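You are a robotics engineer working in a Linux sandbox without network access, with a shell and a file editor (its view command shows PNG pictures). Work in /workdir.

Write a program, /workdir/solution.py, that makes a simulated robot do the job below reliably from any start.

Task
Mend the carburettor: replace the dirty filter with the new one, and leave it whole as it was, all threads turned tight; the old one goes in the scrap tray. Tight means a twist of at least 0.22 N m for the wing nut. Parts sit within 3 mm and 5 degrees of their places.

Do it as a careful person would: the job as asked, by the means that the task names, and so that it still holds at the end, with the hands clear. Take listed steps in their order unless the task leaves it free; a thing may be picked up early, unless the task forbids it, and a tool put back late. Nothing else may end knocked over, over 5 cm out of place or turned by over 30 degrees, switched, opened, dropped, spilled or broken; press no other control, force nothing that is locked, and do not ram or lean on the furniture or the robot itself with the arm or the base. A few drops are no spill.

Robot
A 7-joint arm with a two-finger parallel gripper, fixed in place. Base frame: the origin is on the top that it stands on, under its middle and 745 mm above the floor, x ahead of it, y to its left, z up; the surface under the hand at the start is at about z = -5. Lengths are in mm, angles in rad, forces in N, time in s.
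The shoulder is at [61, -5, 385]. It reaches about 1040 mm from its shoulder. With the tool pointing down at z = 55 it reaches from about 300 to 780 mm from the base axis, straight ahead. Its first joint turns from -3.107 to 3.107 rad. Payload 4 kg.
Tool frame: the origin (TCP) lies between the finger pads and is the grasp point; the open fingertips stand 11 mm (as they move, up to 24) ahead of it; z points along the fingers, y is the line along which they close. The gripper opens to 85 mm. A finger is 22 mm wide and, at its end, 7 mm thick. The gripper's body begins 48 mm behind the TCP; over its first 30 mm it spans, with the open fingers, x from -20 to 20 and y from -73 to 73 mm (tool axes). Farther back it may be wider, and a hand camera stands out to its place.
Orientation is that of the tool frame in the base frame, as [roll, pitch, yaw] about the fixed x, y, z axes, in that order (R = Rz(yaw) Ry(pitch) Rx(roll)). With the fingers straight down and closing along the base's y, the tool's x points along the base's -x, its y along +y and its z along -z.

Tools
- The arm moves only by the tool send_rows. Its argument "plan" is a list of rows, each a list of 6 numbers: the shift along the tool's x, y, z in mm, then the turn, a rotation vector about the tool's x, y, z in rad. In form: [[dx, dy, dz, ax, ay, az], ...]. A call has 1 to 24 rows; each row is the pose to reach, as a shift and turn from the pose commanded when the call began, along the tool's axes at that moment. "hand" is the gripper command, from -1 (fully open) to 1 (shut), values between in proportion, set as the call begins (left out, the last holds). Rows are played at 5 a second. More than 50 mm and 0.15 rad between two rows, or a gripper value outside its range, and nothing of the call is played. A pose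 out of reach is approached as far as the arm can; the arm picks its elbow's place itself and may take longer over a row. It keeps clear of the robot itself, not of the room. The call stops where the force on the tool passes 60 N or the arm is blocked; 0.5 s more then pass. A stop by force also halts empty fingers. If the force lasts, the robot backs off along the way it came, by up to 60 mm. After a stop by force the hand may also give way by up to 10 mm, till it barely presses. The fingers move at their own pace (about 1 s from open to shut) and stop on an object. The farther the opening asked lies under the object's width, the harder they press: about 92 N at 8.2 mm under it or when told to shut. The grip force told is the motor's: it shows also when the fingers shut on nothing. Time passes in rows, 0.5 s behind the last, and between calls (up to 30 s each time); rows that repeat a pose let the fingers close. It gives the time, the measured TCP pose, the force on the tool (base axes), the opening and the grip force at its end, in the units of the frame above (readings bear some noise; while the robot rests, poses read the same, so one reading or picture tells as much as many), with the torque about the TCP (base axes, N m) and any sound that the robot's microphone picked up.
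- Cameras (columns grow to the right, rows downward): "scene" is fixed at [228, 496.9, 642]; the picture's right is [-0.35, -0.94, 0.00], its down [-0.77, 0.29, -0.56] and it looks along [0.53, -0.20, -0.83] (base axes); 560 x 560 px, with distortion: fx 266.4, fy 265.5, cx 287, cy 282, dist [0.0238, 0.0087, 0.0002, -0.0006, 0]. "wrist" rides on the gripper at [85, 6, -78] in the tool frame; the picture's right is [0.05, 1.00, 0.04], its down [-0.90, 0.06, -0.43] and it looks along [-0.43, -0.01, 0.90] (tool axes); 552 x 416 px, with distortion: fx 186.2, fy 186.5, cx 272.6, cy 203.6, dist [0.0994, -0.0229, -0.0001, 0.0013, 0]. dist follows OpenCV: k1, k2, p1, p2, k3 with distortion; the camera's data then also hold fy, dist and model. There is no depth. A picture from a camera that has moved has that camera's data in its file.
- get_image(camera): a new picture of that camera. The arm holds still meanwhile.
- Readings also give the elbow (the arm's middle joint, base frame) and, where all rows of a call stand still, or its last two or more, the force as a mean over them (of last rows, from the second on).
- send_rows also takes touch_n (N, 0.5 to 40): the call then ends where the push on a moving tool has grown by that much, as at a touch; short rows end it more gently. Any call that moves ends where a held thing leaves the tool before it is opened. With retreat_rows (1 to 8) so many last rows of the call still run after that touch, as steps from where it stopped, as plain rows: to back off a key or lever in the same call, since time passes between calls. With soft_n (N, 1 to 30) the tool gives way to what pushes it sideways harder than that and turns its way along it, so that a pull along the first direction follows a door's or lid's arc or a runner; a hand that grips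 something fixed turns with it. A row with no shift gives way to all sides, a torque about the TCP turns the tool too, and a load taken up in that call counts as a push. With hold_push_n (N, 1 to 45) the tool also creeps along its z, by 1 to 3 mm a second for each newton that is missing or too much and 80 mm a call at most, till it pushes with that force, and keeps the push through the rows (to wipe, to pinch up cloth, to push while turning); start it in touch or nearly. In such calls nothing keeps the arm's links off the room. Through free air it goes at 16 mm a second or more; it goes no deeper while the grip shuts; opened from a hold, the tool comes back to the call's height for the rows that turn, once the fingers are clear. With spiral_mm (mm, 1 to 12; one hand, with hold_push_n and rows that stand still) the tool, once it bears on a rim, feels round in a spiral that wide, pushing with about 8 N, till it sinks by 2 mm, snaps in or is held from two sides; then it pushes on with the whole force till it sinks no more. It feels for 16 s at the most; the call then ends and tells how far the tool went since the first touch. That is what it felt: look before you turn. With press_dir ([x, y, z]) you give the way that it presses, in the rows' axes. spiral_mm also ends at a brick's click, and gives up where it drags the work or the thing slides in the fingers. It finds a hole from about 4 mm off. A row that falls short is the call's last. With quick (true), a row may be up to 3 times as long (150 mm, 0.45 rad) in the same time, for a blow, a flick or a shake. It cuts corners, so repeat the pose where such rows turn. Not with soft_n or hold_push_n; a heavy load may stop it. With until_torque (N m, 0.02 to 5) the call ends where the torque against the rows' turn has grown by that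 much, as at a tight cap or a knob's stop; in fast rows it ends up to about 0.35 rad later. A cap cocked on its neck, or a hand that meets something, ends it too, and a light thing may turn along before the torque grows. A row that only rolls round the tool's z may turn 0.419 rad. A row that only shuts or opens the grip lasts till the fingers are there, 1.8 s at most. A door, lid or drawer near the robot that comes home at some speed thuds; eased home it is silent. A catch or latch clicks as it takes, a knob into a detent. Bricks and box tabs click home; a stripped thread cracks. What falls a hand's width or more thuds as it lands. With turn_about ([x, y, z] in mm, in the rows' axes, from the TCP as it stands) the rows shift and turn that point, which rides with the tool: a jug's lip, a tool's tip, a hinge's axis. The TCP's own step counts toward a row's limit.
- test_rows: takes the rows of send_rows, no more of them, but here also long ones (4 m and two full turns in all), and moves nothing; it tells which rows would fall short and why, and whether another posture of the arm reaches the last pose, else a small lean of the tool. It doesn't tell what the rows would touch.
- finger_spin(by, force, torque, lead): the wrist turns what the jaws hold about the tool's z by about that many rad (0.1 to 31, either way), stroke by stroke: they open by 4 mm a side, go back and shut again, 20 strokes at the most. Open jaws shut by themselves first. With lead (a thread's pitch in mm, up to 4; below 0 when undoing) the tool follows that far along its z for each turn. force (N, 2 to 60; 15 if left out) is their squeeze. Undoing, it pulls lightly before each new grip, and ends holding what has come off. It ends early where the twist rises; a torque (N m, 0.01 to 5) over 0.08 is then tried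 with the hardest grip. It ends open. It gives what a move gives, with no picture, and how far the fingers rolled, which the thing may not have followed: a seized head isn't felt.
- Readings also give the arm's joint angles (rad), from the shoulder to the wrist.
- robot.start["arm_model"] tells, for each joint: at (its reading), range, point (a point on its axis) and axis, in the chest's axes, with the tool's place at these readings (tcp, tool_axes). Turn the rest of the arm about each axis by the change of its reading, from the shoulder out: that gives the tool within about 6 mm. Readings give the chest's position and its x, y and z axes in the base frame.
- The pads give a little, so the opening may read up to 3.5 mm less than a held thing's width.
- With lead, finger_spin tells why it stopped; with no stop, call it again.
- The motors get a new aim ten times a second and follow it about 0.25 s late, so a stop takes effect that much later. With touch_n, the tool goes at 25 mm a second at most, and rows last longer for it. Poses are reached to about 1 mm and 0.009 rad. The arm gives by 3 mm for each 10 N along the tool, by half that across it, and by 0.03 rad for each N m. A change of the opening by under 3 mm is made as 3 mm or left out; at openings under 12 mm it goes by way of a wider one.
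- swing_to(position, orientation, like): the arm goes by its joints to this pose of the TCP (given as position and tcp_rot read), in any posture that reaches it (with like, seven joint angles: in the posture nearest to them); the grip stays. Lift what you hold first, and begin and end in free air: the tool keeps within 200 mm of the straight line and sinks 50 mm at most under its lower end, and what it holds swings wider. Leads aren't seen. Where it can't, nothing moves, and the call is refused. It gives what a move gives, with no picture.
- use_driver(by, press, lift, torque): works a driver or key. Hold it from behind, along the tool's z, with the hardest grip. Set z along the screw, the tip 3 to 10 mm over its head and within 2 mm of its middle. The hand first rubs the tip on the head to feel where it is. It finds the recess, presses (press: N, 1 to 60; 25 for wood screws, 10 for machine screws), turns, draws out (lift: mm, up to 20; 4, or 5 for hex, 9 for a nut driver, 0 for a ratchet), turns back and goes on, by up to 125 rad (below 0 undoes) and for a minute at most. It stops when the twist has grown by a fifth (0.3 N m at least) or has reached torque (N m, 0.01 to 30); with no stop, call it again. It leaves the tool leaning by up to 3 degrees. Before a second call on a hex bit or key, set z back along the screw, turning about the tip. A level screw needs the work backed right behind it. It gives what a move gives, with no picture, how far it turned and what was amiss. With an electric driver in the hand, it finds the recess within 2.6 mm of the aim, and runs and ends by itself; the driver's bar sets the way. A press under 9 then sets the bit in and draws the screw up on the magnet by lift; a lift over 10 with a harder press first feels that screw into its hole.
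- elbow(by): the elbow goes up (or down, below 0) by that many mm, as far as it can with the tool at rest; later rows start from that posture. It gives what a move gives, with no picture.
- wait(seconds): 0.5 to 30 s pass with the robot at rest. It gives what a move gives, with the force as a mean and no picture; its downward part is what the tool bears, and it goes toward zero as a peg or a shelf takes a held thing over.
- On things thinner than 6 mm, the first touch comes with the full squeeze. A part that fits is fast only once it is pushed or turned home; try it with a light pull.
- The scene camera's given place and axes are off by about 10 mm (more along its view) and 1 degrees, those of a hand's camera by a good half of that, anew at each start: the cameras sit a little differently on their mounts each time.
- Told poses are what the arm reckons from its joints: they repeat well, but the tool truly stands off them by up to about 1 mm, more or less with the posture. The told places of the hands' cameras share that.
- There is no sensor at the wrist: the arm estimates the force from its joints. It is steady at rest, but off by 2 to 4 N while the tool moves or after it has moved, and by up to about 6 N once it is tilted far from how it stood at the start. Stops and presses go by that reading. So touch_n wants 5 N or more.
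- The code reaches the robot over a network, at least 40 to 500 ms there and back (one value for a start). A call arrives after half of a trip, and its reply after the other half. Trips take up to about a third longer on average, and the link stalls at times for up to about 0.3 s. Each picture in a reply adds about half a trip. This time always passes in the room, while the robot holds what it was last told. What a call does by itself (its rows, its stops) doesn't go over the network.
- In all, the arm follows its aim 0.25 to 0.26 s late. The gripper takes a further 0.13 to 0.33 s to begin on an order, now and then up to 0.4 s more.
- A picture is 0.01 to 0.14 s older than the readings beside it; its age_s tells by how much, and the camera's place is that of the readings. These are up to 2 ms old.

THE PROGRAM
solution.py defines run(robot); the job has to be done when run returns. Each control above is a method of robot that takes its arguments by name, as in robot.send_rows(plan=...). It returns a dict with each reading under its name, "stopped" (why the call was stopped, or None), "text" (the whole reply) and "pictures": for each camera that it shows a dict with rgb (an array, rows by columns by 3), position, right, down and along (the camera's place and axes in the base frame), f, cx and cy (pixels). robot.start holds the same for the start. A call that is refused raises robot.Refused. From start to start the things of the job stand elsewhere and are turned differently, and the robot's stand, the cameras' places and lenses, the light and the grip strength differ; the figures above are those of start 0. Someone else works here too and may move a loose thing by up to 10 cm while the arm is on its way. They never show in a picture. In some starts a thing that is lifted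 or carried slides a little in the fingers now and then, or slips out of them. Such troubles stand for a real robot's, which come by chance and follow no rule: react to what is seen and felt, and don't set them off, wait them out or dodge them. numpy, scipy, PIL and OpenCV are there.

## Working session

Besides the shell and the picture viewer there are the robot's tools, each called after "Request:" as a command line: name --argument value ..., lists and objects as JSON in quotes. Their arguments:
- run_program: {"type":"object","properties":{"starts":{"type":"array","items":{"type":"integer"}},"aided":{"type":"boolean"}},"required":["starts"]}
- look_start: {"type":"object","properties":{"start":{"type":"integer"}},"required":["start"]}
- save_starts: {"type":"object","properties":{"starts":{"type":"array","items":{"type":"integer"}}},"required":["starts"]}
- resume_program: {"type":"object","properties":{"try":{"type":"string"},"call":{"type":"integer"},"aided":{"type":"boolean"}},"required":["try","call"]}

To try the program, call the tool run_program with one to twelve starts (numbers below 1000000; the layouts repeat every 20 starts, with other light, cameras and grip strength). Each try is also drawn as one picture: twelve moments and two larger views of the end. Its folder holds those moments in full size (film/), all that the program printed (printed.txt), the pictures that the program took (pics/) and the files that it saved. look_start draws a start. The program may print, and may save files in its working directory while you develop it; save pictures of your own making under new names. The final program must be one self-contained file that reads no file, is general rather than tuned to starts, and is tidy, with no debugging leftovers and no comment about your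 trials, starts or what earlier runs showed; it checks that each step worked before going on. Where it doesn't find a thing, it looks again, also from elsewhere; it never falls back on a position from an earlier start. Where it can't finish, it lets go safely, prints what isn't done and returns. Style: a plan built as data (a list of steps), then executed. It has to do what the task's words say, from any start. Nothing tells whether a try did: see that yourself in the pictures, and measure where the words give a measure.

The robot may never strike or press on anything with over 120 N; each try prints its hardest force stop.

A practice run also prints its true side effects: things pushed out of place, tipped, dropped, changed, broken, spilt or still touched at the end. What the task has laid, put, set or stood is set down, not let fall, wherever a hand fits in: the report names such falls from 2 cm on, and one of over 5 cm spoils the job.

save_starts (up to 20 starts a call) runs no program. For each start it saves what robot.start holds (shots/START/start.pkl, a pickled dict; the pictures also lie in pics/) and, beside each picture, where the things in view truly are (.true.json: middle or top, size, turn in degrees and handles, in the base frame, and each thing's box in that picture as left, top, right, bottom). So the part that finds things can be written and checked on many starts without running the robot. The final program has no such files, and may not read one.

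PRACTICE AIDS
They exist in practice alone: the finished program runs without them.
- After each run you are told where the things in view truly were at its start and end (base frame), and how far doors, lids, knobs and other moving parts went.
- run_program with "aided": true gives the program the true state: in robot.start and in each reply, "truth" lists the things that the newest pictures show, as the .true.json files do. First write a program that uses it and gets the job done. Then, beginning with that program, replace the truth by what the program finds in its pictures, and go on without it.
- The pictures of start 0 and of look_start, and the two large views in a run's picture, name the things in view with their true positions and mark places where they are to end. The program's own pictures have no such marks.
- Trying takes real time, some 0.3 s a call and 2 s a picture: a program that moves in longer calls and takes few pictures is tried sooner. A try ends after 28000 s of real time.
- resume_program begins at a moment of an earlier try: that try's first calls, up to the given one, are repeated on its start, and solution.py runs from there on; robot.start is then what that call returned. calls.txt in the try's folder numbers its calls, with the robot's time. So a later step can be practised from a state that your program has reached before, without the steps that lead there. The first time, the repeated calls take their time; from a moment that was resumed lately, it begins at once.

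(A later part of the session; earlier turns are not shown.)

```bash
cd /workdir && ls && cmp solution.py /tmp/final_030.py && echo same && diff -r src /tmp/src_029; cat dev/build.sh
```

```text
dev
pics
runs
shots
solution.py
src
start0
same
diff -r src/e_ring.py /tmp/src_029/e_ring.py
30,34c30,31
< def fit_ring(view, pose, free, frame=None, fewest=40):
<     """Refine a filter's pose; gives the share of its outline that agrees, and the pose.
< 
<     The share is of the marks in sight, but of no fewer than fewest.
<     """
---
> def fit_ring(view, pose, free, frame=None):
>     """Refine a filter's pose; gives the share of its outline that agrees, and the pose."""
40c37
<     return agreeing / max(marks.sought, fewest) * (eye[2] > 0.3 * length(eye)), pose
---
>     return agreeing / max(marks.sought, 40) * (eye[2] > 0.3 * length(eye)), pose
diff -r src/h_parts.py /tmp/src_029/h_parts.py
167c167
<     def best_fit(view, guesses, enough, free, **options):
---
>     def best_fit(view, guesses, enough, free, frame=None):
170,171c170,171
<             fits.append(fit_ring(view, guess, free, **options))
<             if fits[-1][0] > 0.8:
---
>             fits.append(fit_ring(view, guess, free, frame))
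>             if fits[-1][0] > enough + 0.1:
187c187
<             return self.best_fit(view, [guess], 0.6, freedom(10, 0, 0, 0.01), fewest=26)
---
>             return self.best_fit(view, [guess], 0.6, freedom(10, 0, 0, 0.01))
192c192
<         return self.best_fit(view, guesses, 0.6, ALONG_PADS, frame=tool, fewest=30)
---
>         return self.best_fit(view, guesses, 0.6, ALONG_PADS, tool)
#!/bin/bash
cd /workdir
if [ "$1" = final ]; then cat src/*.py > solution.py; else cat src/*.py dev/hook.py "$@" > solution.py; fi
python3 -c "import solution"; rm -rf __pycache__
```

```bash
cd /workdir && dev/build.sh final && awk 'length>100' solution.py | wc -l && wc -l solution.py && python3 -m pyflakes solution.py 2>&1 | head; cp solution.py /tmp/final_033.py; cp -r src /tmp/src_033; sed -n 1,420p solution.py
```

```text
0
1870 solution.py
python3.13: No module named pyflakes
"""Replace the carburettor's dirty air filter with the new one.

Lengths are in mm, angles in rad and places in the base frame. The job is the list PLAN at the
end of the file; each step is a method of Job that checks its own result.
"""
from contextlib import suppress
from copy import copy
from dataclasses import dataclass, field, replace
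from functools import partial
from itertools import chain, product

import cv2
import numpy as np
from scipy import ndimage
from scipy.optimize import least_squares
from scipy.spatial.transform import Rotation

PI = np.pi
UP = np.array([0.0, 0.0, 1.0])


class Trouble(Exception):
    """A step can't be finished."""


# ---------------------------------------------------------------------------------- geometry

def wrap(angle, period=2 * PI):
    return (angle + period / 2) % period - period / 2


def either_way(step, count):
    """Multiples of a step on both sides of zero, the smallest first."""
    return sorted(np.arange(-count, count + 1) * step, key=abs)


def turn(vector):
    return Rotation.from_rotvec(vector).as_matrix()


def turn_vector(rot):
    return Rotation.from_matrix(rot).as_rotvec()


def yawed(angle):
    return turn(UP * angle)


def toward(angle):
    return np.array([np.cos(angle), np.sin(angle), 0.0])


def at_height(point, z):
    return np.array([point[0], point[1], z], float)


def length(vector):
    return np.linalg.norm(vector, axis=-1)


@dataclass(frozen=True)
class Pose:
    """A place with axes; a part's pose also holds its size relative to its drawing."""
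    p: np.ndarray
    rot: np.ndarray = field(default_factory=lambda: np.eye(3))
    scale: float = 1.0

    @property
    def yaw(self):
        flip = 1.0 if self.rot[2, 2] >= 0 else -1.0
        return np.arctan2(self.rot[1, 0] - flip * self.rot[0, 1],
                          self.rot[0, 0] + flip * self.rot[1, 1])

    @property
    def tilt(self):
        return np.arccos(min(1.0, abs(self.rot[2, 2])))

    def out(self, points):
        return self.p + self.scale * np.asarray(points, float) @ self.rot.T

    def into(self, points):
        return (np.asarray(points, float) - self.p) @ self.rot / self.scale

    def carry(self, inner):
        return Pose(self.p + self.rot @ inner.p, self.rot @ inner.rot, inner.scale)

    def seen_from(self, frame):
        return Pose(frame.rot.T @ (self.p - frame.p), frame.rot.T @ self.rot, self.scale)

    def shifted(self, by):
        return replace(self, p=self.p + by)

    def raised_to(self, z):
        return replace(self, p=at_height(self.p, z))

    def turned(self, vector, about=None):
        about = self.p if about is None else about
        rot = turn(vector)
        return Pose(about + rot @ (self.p - about), rot @ self.rot, self.scale)


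ORIGIN = Pose(np.zeros(3))


def flat(point, yaw, scale=1.0):
    return Pose(np.array(point, float), yawed(yaw), scale)


def pointing_down(point, yaw, lean=0.0):
    """The tool with its camera on the side of yaw, leant about its closing line."""
    return Pose(np.array(point, float), yawed(yaw) @ np.diag([1.0, -1, -1]) @ turn([0, lean, 0]))


def tool_for(goal, held):
    """The tool's pose that brings a part, held as given, to its goal."""
    rot = goal.rot @ held.rot.T
    return Pose(goal.p - rot @ held.p, rot)


def grid(half_x, half_y, step):
    """Points of the plane z = 0 around the origin, by rows of y."""
    xs, ys = (np.arange(-round(h / step), round(h / step) + 1) * step for h in (half_x, half_y))
    x, y = np.meshgrid(xs, ys)
    return np.stack([x, y, np.zeros(x.shape)], axis=-1)


def spine_distance(points, half_spine):
    """Distance from the middle line of an oval with straight sides."""
    return np.hypot(np.maximum(np.abs(points[..., 0]) - half_spine, 0), points[..., 1])


def oval(half_spine, radius, count):
    """Evenly spread points of such an oval, and the outward normals there."""
    arc, side = PI * radius, 2 * half_spine
    along = (np.arange(count) * 2 * (arc + side) / count + arc / 2) % (2 * (arc + side))
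    sign = np.where(along < arc + side, 1.0, -1.0)[:, None]
    along %= arc + side
    angle = np.minimum(along, arc) / radius - PI / 2
    normals = np.stack([np.cos(angle), np.sin(angle), 0 * angle], axis=-1)
    spine = np.outer(half_spine - np.maximum(along - arc, 0), [1, 0, 0])
    return sign * (spine + radius * normals), sign * normals


# ---------------------------------------------------------------------------------- pictures

class View:
    """A wrist picture; mount is the camera's shift and turn off its told place, in tool axes."""

    def __init__(self, picture, tool, opening, mount):
        self.rgb = np.asarray(picture["rgb"], np.float32)
        self.tool, self.opening = tool, opening
        self.lens = np.array([[picture["f"], 0, picture["cx"]],
                              [0, picture.get("fy", picture["f"]), picture["cy"]], [0, 0, 1]])
        self.dist = np.array(picture.get("dist", np.zeros(5)), float)
        axes = np.column_stack([picture[key] for key in ("right", "down", "along")])
        self.told = Pose(np.array(picture["position"], float), turn(turn_vector(axes)))
        self.camera = self.mounted(mount)

    def mounted(self, mount):
        return self.told.shifted(self.tool.rot @ mount[:3]).turned(self.tool.rot @ mount[3:])

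    def pixels(self, points):
        local = self.camera.into(points)
        depth = np.maximum(local[..., 2], 1e-3)
        x, y = local[..., 0] / depth, local[..., 1] / depth
        r2 = np.minimum(x * x + y * y, 3.0)
        k1, k2, p1, p2, k3 = self.dist
        gain = 1 + r2 * (k1 + r2 * (k2 + r2 * k3))
        u = x * gain + 2 * p1 * x * y + p2 * (r2 + 2 * x * x)
        v = y * gain + p1 * (r2 + 2 * y * y) + 2 * p2 * x * y
        found = np.stack([u, v], axis=-1) * np.diag(self.lens)[:2] + self.lens[:2, 2]
        return np.where((r2 < 3.0)[..., None], found, -1000.0)

    def sample(self, points, image=None):
        """The picture's values where these points appear."""
        image = self.rgb if image is None else image
        where = self.pixels(points).astype(np.float32)
        table = where.reshape(-1, where.shape[-2], 2)
        values = cv2.remap(image, table, None, cv2.INTER_LINEAR, borderMode=cv2.BORDER_REPLICATE)
        return values.reshape(where.shape[:-1] + image.shape[2:])

    def shows(self, points):
        """Whether these points lie in the picture and not behind the hand."""
        where = self.pixels(points)
        size = np.array(self.rgb.shape[1::-1])
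        visible = ((where > 1) & (where < size - 2)).all(axis=-1)
        eye = self.tool.into(self.camera.p)
        rays = self.tool.into(points) - eye
        for plane in (-13.0, 0.0, 13.0, 22.0):
            share = (plane - eye[0]) / np.minimum(rays[..., 0], -1e-6)
            side = np.abs(eye[1] + share * rays[..., 1]) - self.opening / 2
            behind = tip_reach(self.opening) - eye[2] - share * rays[..., 2]
            pad = (behind > -2.5) & (side > -2) & (side < 10 + 0.5 * behind) & (plane < 20)
            link = (behind > 28) & (side > -2 - 0.9 * np.maximum(behind - 36, 0)) & (side < behind)
            visible &= ~((pad | link) & (share < 1))
        return visible

    def onto_level(self, points, z):
        """Where the lines of sight through these points meet the level z."""
        rays = np.asarray(points, float) - self.camera.p
        return self.camera.p + rays * (z - self.camera.p[2]) / rays[..., 2:]


def tip_reach(opening):
    """How far the fingertips stand ahead of the TCP at this opening."""
    return np.sqrt(57.15 ** 2 - (opening / 2 - 6) ** 2) - 32.9


def blur(image, sigma):
    return cv2.GaussianBlur(np.asarray(image, np.float32), (0, 0), sigma)


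@dataclass
class Marks:
    """Short pieces of a part's lines (point and direction), and the rays they were seen along."""
    view: View
    points: np.ndarray
    tangents: np.ndarray
    rays: np.ndarray
    sought: int

    @classmethod
    def seen(cls, view, pose, points, normals, offsets, in_sight, clear):
        points, normals, offsets = (a[in_sight & clear] for a in (points, normals, offsets))
        rays = view.camera.into(pose.out(points + normals * offsets[:, None]))
        return cls(view, points, np.cross(UP, normals), rays / length(rays)[:, None],
                   in_sight.sum())

    def misses(self, pose, mount=None):
        """By how many pixels each ray misses its line."""
        camera = self.view.camera if mount is None else self.view.mounted(mount)
        across = np.cross(pose.out(self.points) - camera.p, self.tangents @ pose.rot.T)
        return self.view.lens[0, 0] * np.sum(across @ camera.rot * self.rays, 1) / length(across)


def freedom(xy=0.0, z=0.0, tilt=0.0, yaw=0.0, scale=0.0):
    """How far a fit may be expected to move a pose."""
    return np.array([xy, xy, z, tilt, tilt, yaw, scale], float)


def adjust(pose, marks, free, mount_free=None, frame=None):
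    """Fit a pose to the marks, and with mount_free also the camera's mount.

    The pose's freedom holds along and about the frame's axes, or else about its own origin.
    """
    spread = np.r_[free, np.zeros(6) if mount_free is None else mount_free]
    loose, frame = spread > 0, frame or Pose(pose.p)

    def unpack(values):
        change = np.zeros(13)
        change[loose] = values * spread[loose]
        moved = pose.turned(frame.rot @ change[3:6], frame.p).shifted(frame.rot @ change[:3])
        return (replace(moved, scale=pose.scale * np.exp(change[6])),
                None if mount_free is None else change[7:])

    def residuals(values):
        guess = unpack(values)
        misses = np.concatenate([m.misses(*guess) for m in marks])
        return np.r_[np.sign(misses) * np.sqrt(np.log1p((misses / 0.6) ** 2)), values]

    return unpack(least_squares(residuals, np.zeros(loose.sum()), max_nfev=30).x)


def profiles(view, pose, points, normals, offsets, image=None):
    """The picture along short lines across a part's edges, and which of them are in sight."""
    lines = pose.out(points[:, None] + normals[:, None] * offsets[:, None])
    return view.sample(lines, image), view.shows(lines[:, [0, len(offsets) // 2, -1]]).all(axis=1)


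def peak_places(curves, offsets):
    """The place and height of each curve's highest point, finer than the sampling."""
    rows = np.arange(len(curves))
    best = np.argmax(curves[:, 1:-1], axis=1) + 1
    left, top, right = (curves[rows, best + k] for k in (-1, 0, 1))
    nudge = np.clip((right - left) / np.maximum(2 * (2 * top - left - right), 1e-6), -1, 1)
    return offsets[best] + nudge * (offsets[1] - offsets[0]), top


def peaks(score, spacing, count):
    """Row and column of the highest local maxima."""
    tops = np.argwhere(score == ndimage.maximum_filter(score, spacing))
    return [tuple(t) for t in tops[np.argsort(-score[tuple(tops.T)])[:count]]]


def edge_field(image, floor):
    """The direction of an image's edges as two channels, fading out where they are weak."""
    dy, dx = np.gradient(np.atleast_3d(blur(image, 0.8)), axis=(0, 1))
    doubled = np.dstack([(dx * dx - dy * dy).sum(axis=-1), (2 * dx * dy).sum(axis=-1)])
    return (doubled / (length(doubled) + floor ** 2)[..., None]).astype(np.float32)


def match_outline(view, plane, shape, size, step, reach, turns):
    """The best matches of a shape on a plane, as (score, pose).

    The shape tells how deep points lie within it; size is its radius.
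    """
    points = plane.out(grid(reach + size, reach + size, step))
    edges = edge_field(view.sample(points), 8.0) * view.shows(points)[..., None]
    scores = []
    for angle in turns:
        inside = np.clip(shape(grid(size, size, step) @ yawed(angle)) / step + 0.5, 0, 1)
        outline = edge_field(inside, 0.3)
        scores.append(cv2.matchTemplate(edges, outline, cv2.TM_CCORR) / length(outline).sum())
    best, angles = np.max(scores, axis=0), turns[np.argmax(scores, axis=0)]
    middle = (len(best) - 1) / 2
    return [(best[row, column],
             replace(plane.turned(UP * angles[row, column]),
                     p=plane.out([(column - middle) * step, (row - middle) * step, 0])))
            for row, column in peaks(best, 5, 6)]


def best_of(scored):
    return max(scored, key=lambda entry: entry[0])


def best_first(scored):
    return [pose for _, pose in sorted(scored, key=lambda entry: -entry[0])]


# ---------------------------------------------------------------------------------- the lid
# Its origin is the middle of its flat top, with x toward one of its holes.

LID_SPINE, LID_RADIUS, LID_SKIRT = 38.5, 56.5, 8.5
LID_HEIGHT = 118.9
STUD_OFFSET = 57.9
KNOB_HALF, KNOB_HEIGHT = np.array([17.5, 12.0]), 15.5
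STRIPES = ((25.1, 73.7), (33.7, 65.0), (42.4, 56.0))
STRIPE_WIDTH = 3.2


def redness(view):
    return view.rgb[..., 0] - view.rgb[..., 1]


def stripe_pattern(points):
    x, y = np.abs(points[..., 0]), np.abs(points[..., 1])
    return sum(np.exp(-((y - offset) / (0.7 * STRIPE_WIDTH)) ** 2) * (x < half)
               for offset, half in STRIPES).astype(np.float32)


def thin_red(view, points, step):
    """Thin red lines on a patch of a plane."""
    red = blur(view.sample(points, redness(view)), 0.7)
    size = int(7.5 / step) | 1
    disc = cv2.getStructuringElement(cv2.MORPH_ELLIPSE, (size, size))
    lines = np.minimum(cv2.morphologyEx(red, cv2.MORPH_TOPHAT, disc), 40)
    return (lines - blur(lines, 3.5 / step)) * view.shows(points)


def without_red(view, lid):
    """The picture with the stripes and the knob of a lid in this pose painted out."""
    wiped, inner = copy(view), lid.out(oval(LID_SPINE, LID_RADIUS - 6, 60)[0])
    if view.shows(inner).sum() > 10:
        corners = view.pixels(inner).astype(np.int32)
        mask = cv2.fillConvexPoly(np.zeros(view.rgb.shape[:2], np.uint8),
                                  cv2.convexHull(corners[corners[:, 0] > -1000]), 1)
        red = redness(view)
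        mask &= ndimage.binary_dilation(red > np.percentile(red[mask > 0], 35) + 14)
        wiped.rgb = np.float32(cv2.inpaint(np.uint8(view.rgb), mask, 2, cv2.INPAINT_TELEA))
    return wiped


def match_stripes(view, guess, reach, turns, sizes):
    """The best match of the stripes near a guess, as (score, pose)."""
    step, best = 1.25, (-1.0, guess)
    patterns = {size: stripe_pattern(grid(86 * size, 52 * size, step) / size) for size in sizes}
    patterns = {size: p - blur(p, 3.5 / step) for size, p in patterns.items()}
    for angle in turns:
        frame = guess.turned(guess.rot[:, 2] * angle)
        patch = grid(86 * max(sizes) + reach, 52 * max(sizes) + reach, step)
        lines = thin_red(view, frame.out(patch), step)
        for size, pattern in patterns.items():
            score = cv2.matchTemplate(lines, pattern, cv2.TM_CCORR_NORMED)
            _, top, _, where = cv2.minMaxLoc(score)
            if top > best[0]:
                shift = (np.array(where) - (np.array(score.shape[::-1]) - 1) / 2) * step
                sight = frame.out([*shift, 0]) - view.camera.p
                best = (top, replace(frame, p=view.camera.p + sight / size))
    return best


def spot_lid(view, z, scale=1.0):
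    """Search a whole picture for the lid near the level z; gives (score, pose)."""
    step = 1.5
    reach = 1.5 * (view.camera.p[2] - z)
    points = at_height(view.camera.p, z) + grid(reach, reach, step)
    lines = thin_red(view, points, step)
    dy, dx = np.gradient(lines)
    grain = [blur(cv2.resize(t, None, fx=0.25, fy=0.25, interpolation=cv2.INTER_AREA), 7)
             for t in (dy * dy - dx * dx, -2 * dx * dy)]
    found = []
    for cell in peaks(np.hypot(*grain), 9, 3):
        middle = points[tuple(np.minimum(np.array(cell) * 4 + 2, len(points) - 1))]
        guess = flat(middle, np.arctan2(grain[1][cell], grain[0][cell]) / 2, scale)
        found.append(match_stripes(view, guess, 40, np.arange(-3, 4) * 0.025,
                                   np.arange(0.88, 1.13, 0.03)))
    return best_of(found)


def stripe_marks(view, pose):
    """Measure the stripes' middles and ends close to where the pose puts them."""
    red, offsets = redness(view), np.linspace(-4.4, 4.4, 23)
    middles = np.array([[x, side * y, 0] for y, half in STRIPES for side in (-1, 1)
                        for x in np.linspace(6 - half, half - 6, 12)])
    across = np.tile([0.0, 1, 0], (len(middles), 1))
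    cuts = [profiles(view, pose, middles + [dx, 0, 0], across, offsets, red) for dx in (-3, 0, 3)]
    curves = np.mean([c for c, _ in cuts], axis=0)
    curves -= np.maximum(curves[:, :8].min(axis=1), curves[:, -8:].min(axis=1))[:, None]
    heights = curves.max(axis=1)
    weights = np.maximum(curves - 0.3 * heights[:, None], 0) + 1e-9
    shifts = weights @ offsets / weights.sum(axis=1)

    ends = np.array([[end * half, side * y, 0] for y, half in STRIPES
                     for side in (-1, 1) for end in (-1, 1)])
    along = np.sign(ends) * [1, 0, 0]
    curves, in_sight = profiles(view, pose, ends, along, offsets, red)
    falls = -ndimage.gaussian_filter1d(curves, 1.5, axis=1, order=1, mode="nearest")
    end_shifts, steepness = peak_places(falls, offsets)
    return Marks.seen(view, pose, np.r_[middles, ends], np.r_[across, along],
                      np.r_[shifts, end_shifts], np.r_[cuts[0][1] & cuts[2][1], in_sight],
```

```bash
cd /workdir && sed -n 420,900p solution.py
```

```text
                      np.r_[shifts, end_shifts], np.r_[cuts[0][1] & cuts[2][1], in_sight],
                      np.r_[heights > 8, steepness > 1.2])


def fit_lid(view, pose, free):
    """Refine the lid's pose in one picture; gives the pose and its marks."""
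    for _ in range(3):
        marks = stripe_marks(view, pose)
        pose, _ = adjust(pose, [marks], free)
    return pose, marks


# ---------------------------------------------------------------------------------- wing nuts
# A nut's origin is the middle of the top of its hub, with x along its wings.

NUT_HUB_HEIGHT, NUT_HUB_RADIUS, NUT_WING_RISE, NUT_REACH = 10.0, 6.5, 7.0, 16.0
NUT_TIP_RISE, NUT_GRIP_HEIGHT = 3.5, 26.3
NUT_STEP = 0.25
UPRIGHT, LYING, PROPPED, UPSIDE_DOWN = 0.0, PI / 2, 2 * PI / 3, PI


def nut_roll(pose):
    """The nearest of the ways in which a nut can rest."""
    return min(NUT_OUTLINES, key=lambda roll: abs(np.cos(roll) - pose.rot[2, 2]))


def nut_stance(roll, scale):
    """The pose of a nut on a floor at the origin, rolled that far about the line of its wings."""
    on_hub = max(NUT_HUB_HEIGHT * np.cos(roll), 0) + NUT_HUB_RADIUS * np.sin(roll)
    return Pose(UP * scale * max(on_hub, -NUT_WING_RISE * np.cos(roll)), turn([roll, 0, 0]), scale)


def winged_ring(points, radius, reach):
    wings = np.minimum(reach - np.abs(points[..., 0]), 1.5 - np.abs(points[..., 1]))
    return np.minimum(np.maximum(radius - length(points), wings), length(points) - 3)


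def side_shape(points, roll):
    x = np.abs(points[..., 0])
    ends = np.sqrt(np.maximum(6 ** 2 - x ** 2, 0)) * abs(np.cos(roll))
    low = np.interp(x, [6, 6.4, 11.5, 15], [-10.3, -7.3, -4.7, 0.8]) * np.sin(roll) - ends
    high = np.maximum(np.interp(x, [5.4, 10, 15], [0, 7.2, 6.2]) * np.sin(roll), ends)
    return np.min([-points[..., 1] - low, high + points[..., 1], 15 - x], axis=0)


# For each way to rest: the shape from above, its height, and the turn after which it repeats.
NUT_OUTLINES = {
    UPRIGHT: (partial(winged_ring, radius=6.0, reach=15.5), 10.0, PI),
    LYING: (partial(side_shape, roll=LYING), 6.5, 2 * PI),
    PROPPED: (partial(side_shape, roll=PROPPED), 6.5, 2 * PI),
    UPSIDE_DOWN: (partial(winged_ring, radius=7.0, reach=13.3), 17.0, PI),
}


def match_nuts(view, floor, scale, roll, step, reach):
    """The best matches of a nut on the floor around a point, as (score, pose)."""
    (shape, level, period), stance = NUT_OUTLINES[roll], nut_stance(roll, scale)
    found = match_outline(view, flat(floor + UP * level * scale, 0.0, scale), shape, 20, step,
                          reach, np.arange(0, period, 0.21 * step ** 2))
    return [(score, pose.raised_to(floor[2]).carry(stance)) for score, pose in found]


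def bore_score(grey, step):
    """How much each place looks like a dark bore within a bright ring."""
    rises = []
    for angle in np.arange(16) * PI / 8:
        inner, outer = (cv2.warpAffine(grey, np.c_[np.eye(2), toward(angle)[:2] * radius / step],
                                       grey.shape[::-1], borderMode=cv2.BORDER_REPLICATE)
                        for radius in (2.3, 4.1))
        rises.append(outer - inner)
    rises = np.sort(rises, axis=0)
    return (rises[:6].mean(axis=0) + rises.mean(axis=0)) / 2


def find_bore(view, guess, reach):
    """The nut's pose, moved within its plane onto the bore; gives (score, pose)."""
    points = guess.out(grid(reach + 5, reach + 5, NUT_STEP))
    score = blur(bore_score(np.log(view.sample(points)[..., 2] + 20), NUT_STEP), 1.0)
    score *= view.shows(points) & (length(points - guess.p) < reach)
    cell = np.unravel_index(score.argmax(), score.shape)
    return score[cell], replace(guess, p=points[cell])


# ---------------------------------------------------------------------------------- filters
# A filter's origin is the middle of its top face, with x along its length.

RING_SPINE, RING_OUTER, RING_INNER, RING_HEIGHT = 38.5, 51.5, 31.5, 41.0
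RING_MIDDLE = (RING_OUTER + RING_INNER) / 2


def ring_shape(points):
    return RING_OUTER - RING_MIDDLE - np.abs(spine_distance(points, RING_SPINE) - RING_MIDDLE)


def ring_marks(view, pose, reach):
    """Measure the edges of a filter's top face close to where the pose puts them."""
    outer, outward = oval(RING_SPINE, RING_OUTER, 60)
    inner, inward = oval(RING_SPINE, RING_INNER, 40)
    points, normals = np.r_[outer, inner], np.r_[outward, -inward]
    offsets = np.arange(-9.0, reach + 1.1, 0.5)
    colours, in_sight = profiles(view, pose, points, normals, offsets)
    slopes = length(ndimage.gaussian_filter1d(np.log(colours + 15), 1.0, axis=1, order=1,
                                              mode="nearest"))
    edges = (slopes == ndimage.maximum_filter1d(slopes, 3)) & (np.abs(offsets) <= reach)
    nearest = np.argmax(edges * slopes / (slopes + 0.04) * np.exp(-(offsets / reach) ** 2 / 2), 1)
    around = np.abs(offsets - offsets[nearest, None]) < 1
    shifts, steepness = peak_places(slopes * around, offsets)
    roughness = np.max(slopes * (offsets < shifts[:, None] - 3.5), axis=1)
    return Marks.seen(view, pose, points, normals, shifts, in_sight,
                      steepness > np.maximum(roughness, 0.03))


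def fit_ring(view, pose, free, frame=None, fewest=40):
    """Refine a filter's pose; gives the share of its outline that agrees, and the pose.

    The share is of the marks in sight, but of no fewer than fewest.
    """
    for reach in (7, 5, 3, 4):
        marks = ring_marks(view, pose, reach)
        pose, _ = adjust(pose, [marks], free, frame=frame)
    eye = pose.into(view.camera.p)
    agreeing = np.sum(np.abs(marks.misses(pose)) < 1.3 * view.lens[0, 0] / length(eye))
    return agreeing / max(marks.sought, fewest) * (eye[2] > 0.3 * length(eye)), pose


# ---------------------------------------------------------------------------------- the bench

def tints(rgb):
    """Warmth and pinkness of colours, whatever their brightness."""
    red, green, blue = np.moveaxis(np.log(rgb + 3), -1, 0)
    return red - blue, red + blue - 2 * green


def opened(mask, size):
    disc = cv2.getStructuringElement(cv2.MORPH_ELLIPSE, (size, size))
    return cv2.morphologyEx(mask.astype(np.uint8), cv2.MORPH_OPEN, disc) > 0


def signed_distance(mask):
    return ndimage.distance_transform_edt(mask) - ndimage.distance_transform_edt(~mask)


class Bench:
    """The bench around the carburettor: its colour, where it is bare, and what else is on it."""
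    STEP, HALF = np.array([4.0, 4.0, 10.0]), np.array([600.0, 440.0, 0.0])
    LOW, TALL = 60.0, 275.0

    def __init__(self, frame):
        self.frame, self.z = frame, frame.p[2]
        self.points = frame.out(grid(*self.HALF[:2], self.STEP[0]))
        self.grey = self.warmth = self.pinkness = self.colour = None
        self.room = self.edge = self.space = None

    def learn_colour(self, views):
        around = np.abs(length(self.points - self.frame.p) - 200) < 80
        seen = [(view.sample(self.points), view.shows(self.points)) for view in views]
        self.grey = np.percentile(tints(np.concatenate([c[s] for c, s in seen]))[0], 15)
        near = np.concatenate([c[s & around] for c, s in seen])
        warmth, pinkness = tints(near)
        warm = warmth > (self.grey + np.median(warmth)) / 2 + 0.03
        self.colour = np.median(near[warm & (pinkness < np.percentile(pinkness[warm], 20) + 0.12)],
                                axis=0)
        self.warmth, self.pinkness = tints(self.colour)

    def compare(self, rgb):
        """Warmth from 0 (grey) to 1 (wood) and beyond, and pinkness above the wood's."""
        warmth, pinkness = tints(rgb)
        return (warmth - self.grey) / (self.warmth - self.grey), pinkness - self.pinkness

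    def is_wood(self, rgb):
        warmth, pinkness = self.compare(rgb)
        return ((warmth > 0.62) & (warmth < 2.0) & (np.abs(pinkness) < 0.2)
                & (rgb[..., 0] > 0.45 * self.colour[0]))

    def is_red(self, rgb):
        warmth, pinkness = self.compare(rgb)
        return (warmth > 0.7) & (pinkness > 0.22)

    def chart(self, views, known):
        """Chart the room on the bench, and the space above things that are not in the list.

        Small ones count as low; broad ones count as leaflet stands, which rise toward the robot.
        """
        votes = 0.0
        for view in views:
            hidden = np.any([thing.hides(view, self.points) for thing in known], axis=0)
            wood = opened(self.is_wood(view.sample(self.points, blur(view.rgb, 1.0))) | hidden, 7)
            nearness = np.exp(-length((self.points - view.camera.p)[..., :2]) / 100)
            votes += nearness * (view.shows(self.points) & ~hidden) * np.where(wood, 1, -2)
        ground = (votes > 0) | np.any([thing.outside(self.points) < 10 for thing in known], axis=0)
        labels, _ = ndimage.label(opened(ground, 7))
        ground = labels == labels[len(labels) // 2, labels.shape[1] // 2]
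        outline = cv2.convexHull(np.argwhere(ground)[:, ::-1].astype(np.int32))
        inside = cv2.fillConvexPoly(np.zeros(ground.shape, np.uint8), outline, 1) > 0
        other = np.logical_or.accumulate(inside[::-1])[::-1] & ~ground & (votes < 0)
        self.edge = signed_distance(inside)[None] * self.STEP[0]
        self.room = signed_distance(inside & ~opened(~ground, 5))[None] * self.STEP[0]

        stands = ndimage.binary_dilation(opened(other, 29), iterations=9) & other
        depth = np.cumsum(stands[::-1], axis=0)[::-1] * self.STEP[0]
        heights = np.where(stands, np.minimum(20 + 4 * depth, self.TALL),
                           opened(other, 9) * self.LOW)
        levels = np.arange(0, self.TALL + 100, self.STEP[2])[:, None, None]
        self.space = ndimage.distance_transform_edt(levels >= heights, self.STEP[::-1])

    def cells(self, points):
        return (self.frame.into(points) + self.HALF) / self.STEP

    def read(self, chart, points):
        cells = np.moveaxis(self.cells(points)[..., ::-1], -1, 0)
        return ndimage.map_coordinates(chart, cells, order=1, mode="nearest")

    def clearance(self, points):
        if self.space is None:
            return points[..., 2] - self.z - self.TALL
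        return self.read(self.space, points) - 4


TRAY_HEIGHT, TRAY_FLOOR, TRAY_WALL = 30.0, 4.0, 4.0


def spot_trays(view, bench):
    """Red rectangles of a tray's size, each as the pose of its rim and its half sizes."""
    step = 2.0
    points = at_height(view.camera.p, bench.z + TRAY_HEIGHT) + grid(450, 450, step)
    red = bench.is_red(view.sample(points, blur(view.rgb, 1.0))) & view.shows(points)
    red = opened(ndimage.binary_fill_holes(red), 13).astype(np.uint8)
    for outline in cv2.findContours(red, cv2.RETR_EXTERNAL, cv2.CHAIN_APPROX_SIMPLE)[0]:
        middle, sides, degrees = cv2.minAreaRect(outline)
        half = np.array([max(sides), min(sides)]) * step / 2 - 2.5
        rectangular = cv2.contourArea(outline) > 0.87 * np.prod(sides)
        if rectangular and 95 < half[0] < 170 and 60 < half[1] < 120:
            yaw = np.radians(degrees) + (PI / 2 if sides[1] > sides[0] else 0)
            yield flat(points[0, 0] + np.r_[middle, 0] * step, yaw), half


def match_tray(view, bench, half):
    """The pose of the rim of a tray of known size, even if something lies across it; or None."""
    def shape(points):
        return np.min(half - np.abs(points[..., :2]), axis=-1)

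    below, size = Pose(at_height(view.camera.p, bench.z + TRAY_HEIGHT)), length(half) + 8
    score, pose = match_outline(view, below, shape, size, 3.0, 200, np.arange(60) * PI / 60)[0]
    _, pose = match_outline(view, pose, shape, size, 2.0, 4, np.arange(-3, 4) * 0.01)[0]
    red = bench.is_red(view.sample(pose.out(grid(*(half - 6), 6))))
    return pose if score > 0.52 and red.mean() > 0.45 else None


# ---------------------------------------------------------------------------------- the arm

SHOULDER, WRIST_REACH, WRIST_BEHIND = np.array([60.0, 0.0, 385.0]), 721.0, 309.5
WIDE_OPEN, PAD_HALF = 85.0, 11.0
FREE_HEIGHT, MOST_LEAN = 350.0, 1.15


def azimuth(point):
    return np.arctan2(point[..., 1] - SHOULDER[1], point[..., 0] - SHOULDER[0])


def wrist_place(tool):
    return tool.out([0, 0, -WRIST_BEHIND])


def within_reach(tool, shifts=0.0):
    """Whether the arm takes this pose with ease, after each of the shifts."""
    wrist = wrist_place(tool) + shifts
    stretch, roll = length(wrist - SHOULDER), wrap(tool.yaw - azimuth(wrist))
    return ((stretch < WRIST_REACH - 6) & (stretch > 300) & (np.abs(roll) < 2.3)
            & (tool.tilt < MOST_LEAN))


def drawn_in(tool):
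    """The pose, moved toward the robot as far as the arm's reach asks for."""
    wrist = wrist_place(tool)
    reach = np.sqrt(WRIST_REACH ** 2 - (wrist - SHOULDER)[2] ** 2)
    return tool.shifted(-toward(azimuth(wrist)) * max(length((wrist - SHOULDER)[:2]) - reach, 0))


def pads_on(point, depth, yaw, lean, opening):
    """The tool with its pads on a point, and their lowest corner that much below it."""
    way = np.copysign(1, lean)
    aside = min(PAD_HALF, depth / np.tan(2 * abs(lean) + 1e-6))
    corner = pointing_down(point - UP * depth - toward(yaw) * way * aside, yaw, lean)
    return replace(corner, p=corner.out([way * PAD_HALF, 0, -tip_reach(opening)]))


def hand_points(opening):
    """Corners of the fingers, the gripper's body, the camera and the wrist, in tool axes."""
    tip, half = tip_reach(opening), opening / 2
    slabs = [(-11, 11, half, tip), (-11, 11, half + 8, tip), (-13, 13, half + 14, tip - 20),
             (-18, 18, half + 26, tip - 42), (-20, 20, 63 + 0.12 * opening, -50),
             (-38, 38, 63, -90), (-68, -38, 30, -82), (-68, -38, 0, -82), (-68, -38, 30, -125),
             (65, 102, 48, -70), (65, 108, 48, -105), (65, 102, 16, -70), (-45, 92, 48, -150),
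             (-45, 45, 45, -220), (-55, 55, 55, -290)]
    return np.array([[x, side * y, z] for low, high, y, z in slabs
                     for x in (low, (low + high) / 2, high) for side in (-1, 1)])


class Arm:
    """Moves in base coordinates; aim follows the pose that the robot was last told."""

    def __init__(self, robot):
        self.robot = robot
        self.mount = np.zeros(6)
        self.note(robot.start)
        self.aim, self.asked = self.tool, WIDE_OPEN
        self.told_eye = self.tool.into(robot.start["pictures"]["wrist"]["position"])

    def note(self, reply):
        self.tool = Pose(np.array(reply["position"], float),
                         Rotation.from_euler("xyz", reply["tcp_rot"]).as_matrix())
        self.opening, self.squeeze = reply["width"], reply["grip_force"]
        self.joints, self.twist = reply["joint angles"], reply["moment"][2]

    @property
    def eye(self):
        return self.told_eye + self.mount[:3]

    @property
    def gripping(self):
        return self.squeeze > 6 and self.opening > 1.5

    def look(self):
        picture = self.robot.get_image(camera="wrist")["pictures"]["wrist"]
        return View(picture, self.tool, self.opening, self.mount)

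    def play(self, poses, opening=None, **options):
        """Send poses as rows; gives why the call was stopped, if it was."""
        if any(pose.rot[2, 2] > -np.cos(MOST_LEAN) for pose in poses):
            raise Trouble("the hand would have to lean too far")
        steps = [pose.seen_from(self.aim) for pose in poses]
        if opening is not None:
            self.asked = opening
            options["hand"] = float(1 - 2 * opening / WIDE_OPEN)
        reply = self.robot.send_rows(plan=[np.r_[s.p, turn_vector(s.rot)].tolist() for s in steps],
                                     **options)
        self.note(reply)
        stopped = reply["stopped"] or ("out of reach" if "out of reach" in reply["text"] else "")
        if "row's line" in stopped:
            way = poses[-1].p - self.aim.p
            share = way @ (self.tool.p - self.aim.p) / (way @ way + 1e-9)
            self.aim = self.aim.shifted(way * share)
        elif stopped or "hold_push_n" in options:
            self.aim = self.tool
        else:
            self.aim = poses[-1]
        return stopped

    def path(self, start, goal, step=40.0):
        """Poses on the straight way, rolling the way round that the last joint allows."""
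        roll = wrap(goal.yaw - start.yaw)
        joint = self.joints[6] + roll - wrap(azimuth(goal.p) - azimuth(start.p))
        if abs(roll) > 0.2:
            roll += wrap(joint) - joint
        tip, way = turn_vector((yawed(roll) @ start.rot).T @ goal.rot), goal.p - start.p
        count = int(max(length(way) / step, (abs(roll) + length(tip)) / 0.14,
                        (length(way) + WRIST_BEHIND * abs(roll) * max(start.tilt, goal.tilt)) / 45,
                        (length(way) + WRIST_BEHIND * length(tip)) / 45)) + 1
        return [drawn_in(Pose(start.p + way * share,
                              yawed(roll * share) @ start.rot @ turn(tip * share)))
                for share in np.arange(1, count + 1) / count]

    def follow(self, poses, opening=None, **options):
        """Play any number of poses; gives why they were stopped, if they were."""
        for first in range(0, len(poses), 24):
            stopped = self.play(poses[first:first + 24], opening, **options)
            if stopped:
                return stopped
        return ""

    def glide(self, goal, step=40.0, **options):
        poses = self.path(self.aim, goal, step)
        return self.follow(poses + poses[-1:], **options)

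    def move(self, goal, step=40.0, exact=False, **options):
        """Go straight to a pose through free air, and make up for drift of the aim."""
        goal = drawn_in(goal)
        stopped = self.glide(goal, step, **options)
        drift = self.drift()
        if not stopped and drift.any():
            self.aim = self.aim.shifted(drift[:3]).turned(drift[3:])
            stopped = exact and self.glide(goal, step)
        if stopped:
            raise Trouble(stopped)
        if length(self.tool.p - goal.p) > 15:
            raise Trouble("the arm falls short")

    def drift(self):
        """How far the tool stands off the aim, where that is more than the arm's own steps."""
        error = np.r_[self.tool.p - self.aim.p, turn_vector(self.tool.rot @ self.aim.rot.T)]
        grain = np.repeat([0.4, 0.004], 3)
        return np.where(np.abs(error) > 2 * grain, error - np.sign(error) * grain, 0.0)

    def feel(self, z, force=6.0):
        """Go slowly up or down to a height; tells whether something stopped the tool."""
        return bool(self.glide(self.aim.raised_to(z), 2.5, touch_n=force))

    def set_opening(self, opening):
        self.play([self.aim], opening)

    def roll(self, angle, rise=0.0, opening=None, pace=0.4, about=None, **options):
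        """Turn about the vertical, after the fingers have gone to the opening."""
        count = int(abs(angle) / pace) + 1
        shares = np.arange(opening is None, count + 1) / count
        return self.follow([self.aim.turned(UP * angle * share, about).shifted(UP * rise * share)
                            for share in shares], opening, **options)

    def unwind(self):
        """Leave a posture in which the first joint faces backward, close to its end."""
        heading = float(azimuth(self.tool.p))
        if abs(wrap(self.joints[0] - heading)) > PI / 2:
            self.move(self.aim.raised_to(max(self.aim.p[2], FREE_HEIGHT)))
            with suppress(self.robot.Refused):
                self.note(self.robot.swing_to(
                    position=self.aim.p.tolist(),
                    orientation=Rotation.from_matrix(self.aim.rot).as_euler("xyz").tolist(),
                    like=[heading, 0.5, 0.0, 1.5, 0.0, 1.0, 0.0]))
                self.aim = self.tool


# ---------------------------------------------------------------------------------- things

LEANS, ODD_LEANS = (0.0, 0.15, 0.3, 0.45, 0.6), (-0.15, -0.07, 0.07, 0.22, 0.7, 0.8, 0.9)
ALONG_PADS = np.array([10, 0, 5, 0, 0.1, 0, 0])


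@dataclass(eq=False)
class Thing:
    """Something to keep clear of: a prism with rounded corners, hollow if it has a wall."""
    name: str
    pose: Pose
    half: tuple
    radius: float
    above: float = 0.0
    below: float = 0.0
    wall: float = np.inf
    bottom: float = -np.inf

    def outside(self, points):
        """Level distance from its outline."""
        pose = self.pose
        beyond = np.abs(flat(pose.p, pose.yaw, pose.scale).into(points)[..., :2]) - self.half
        core = length(np.maximum(beyond, 0)) + np.minimum(beyond.max(axis=-1), 0)
        return (core - self.radius) * pose.scale

    def span(self):
        """Its lowest and its highest level."""
        slant = np.sin(self.pose.tilt) * (self.half[0] + self.radius)
        extent = np.cos(self.pose.tilt) * np.array([-self.below, self.above]) + [-slant, slant]
        return self.pose.p[2] + extent * self.pose.scale

    def clearance(self, points):
        gap, z, (low, high) = self.outside(points), points[..., 2], self.span()
        hollow = np.minimum(-gap - self.wall * self.pose.scale, z - low - self.bottom)
        return np.max([gap, hollow, z - high, low - z], axis=0)

    def hides(self, view, points):
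        """Whether it stands between the camera and these points."""
        return np.any([(self.outside(view.onto_level(points, z)) < 4) & (points[..., 2] < z + 6)
                       for z in np.linspace(*self.span(), 3)], axis=0)

    def foot(self):
        return oval(self.half[0], self.radius, 20)[0] - UP * self.below


@dataclass(frozen=True)
class Grip:
    """The tool's pose in a part's axes; a rough grip will do to shift a part, not to fit it."""
    tool: Pose
    cost: float
    width: float
    open_to: float
    shut_to: float = 0.0
    rough: bool = False


class Part(Thing):
    """A thing to be handled.

    grips() gives the ways to hold it, spot() its rough poses in a whole picture, measure() its
    exact pose from above, and track() its pose at the fingers, be they open or shut on it.
```

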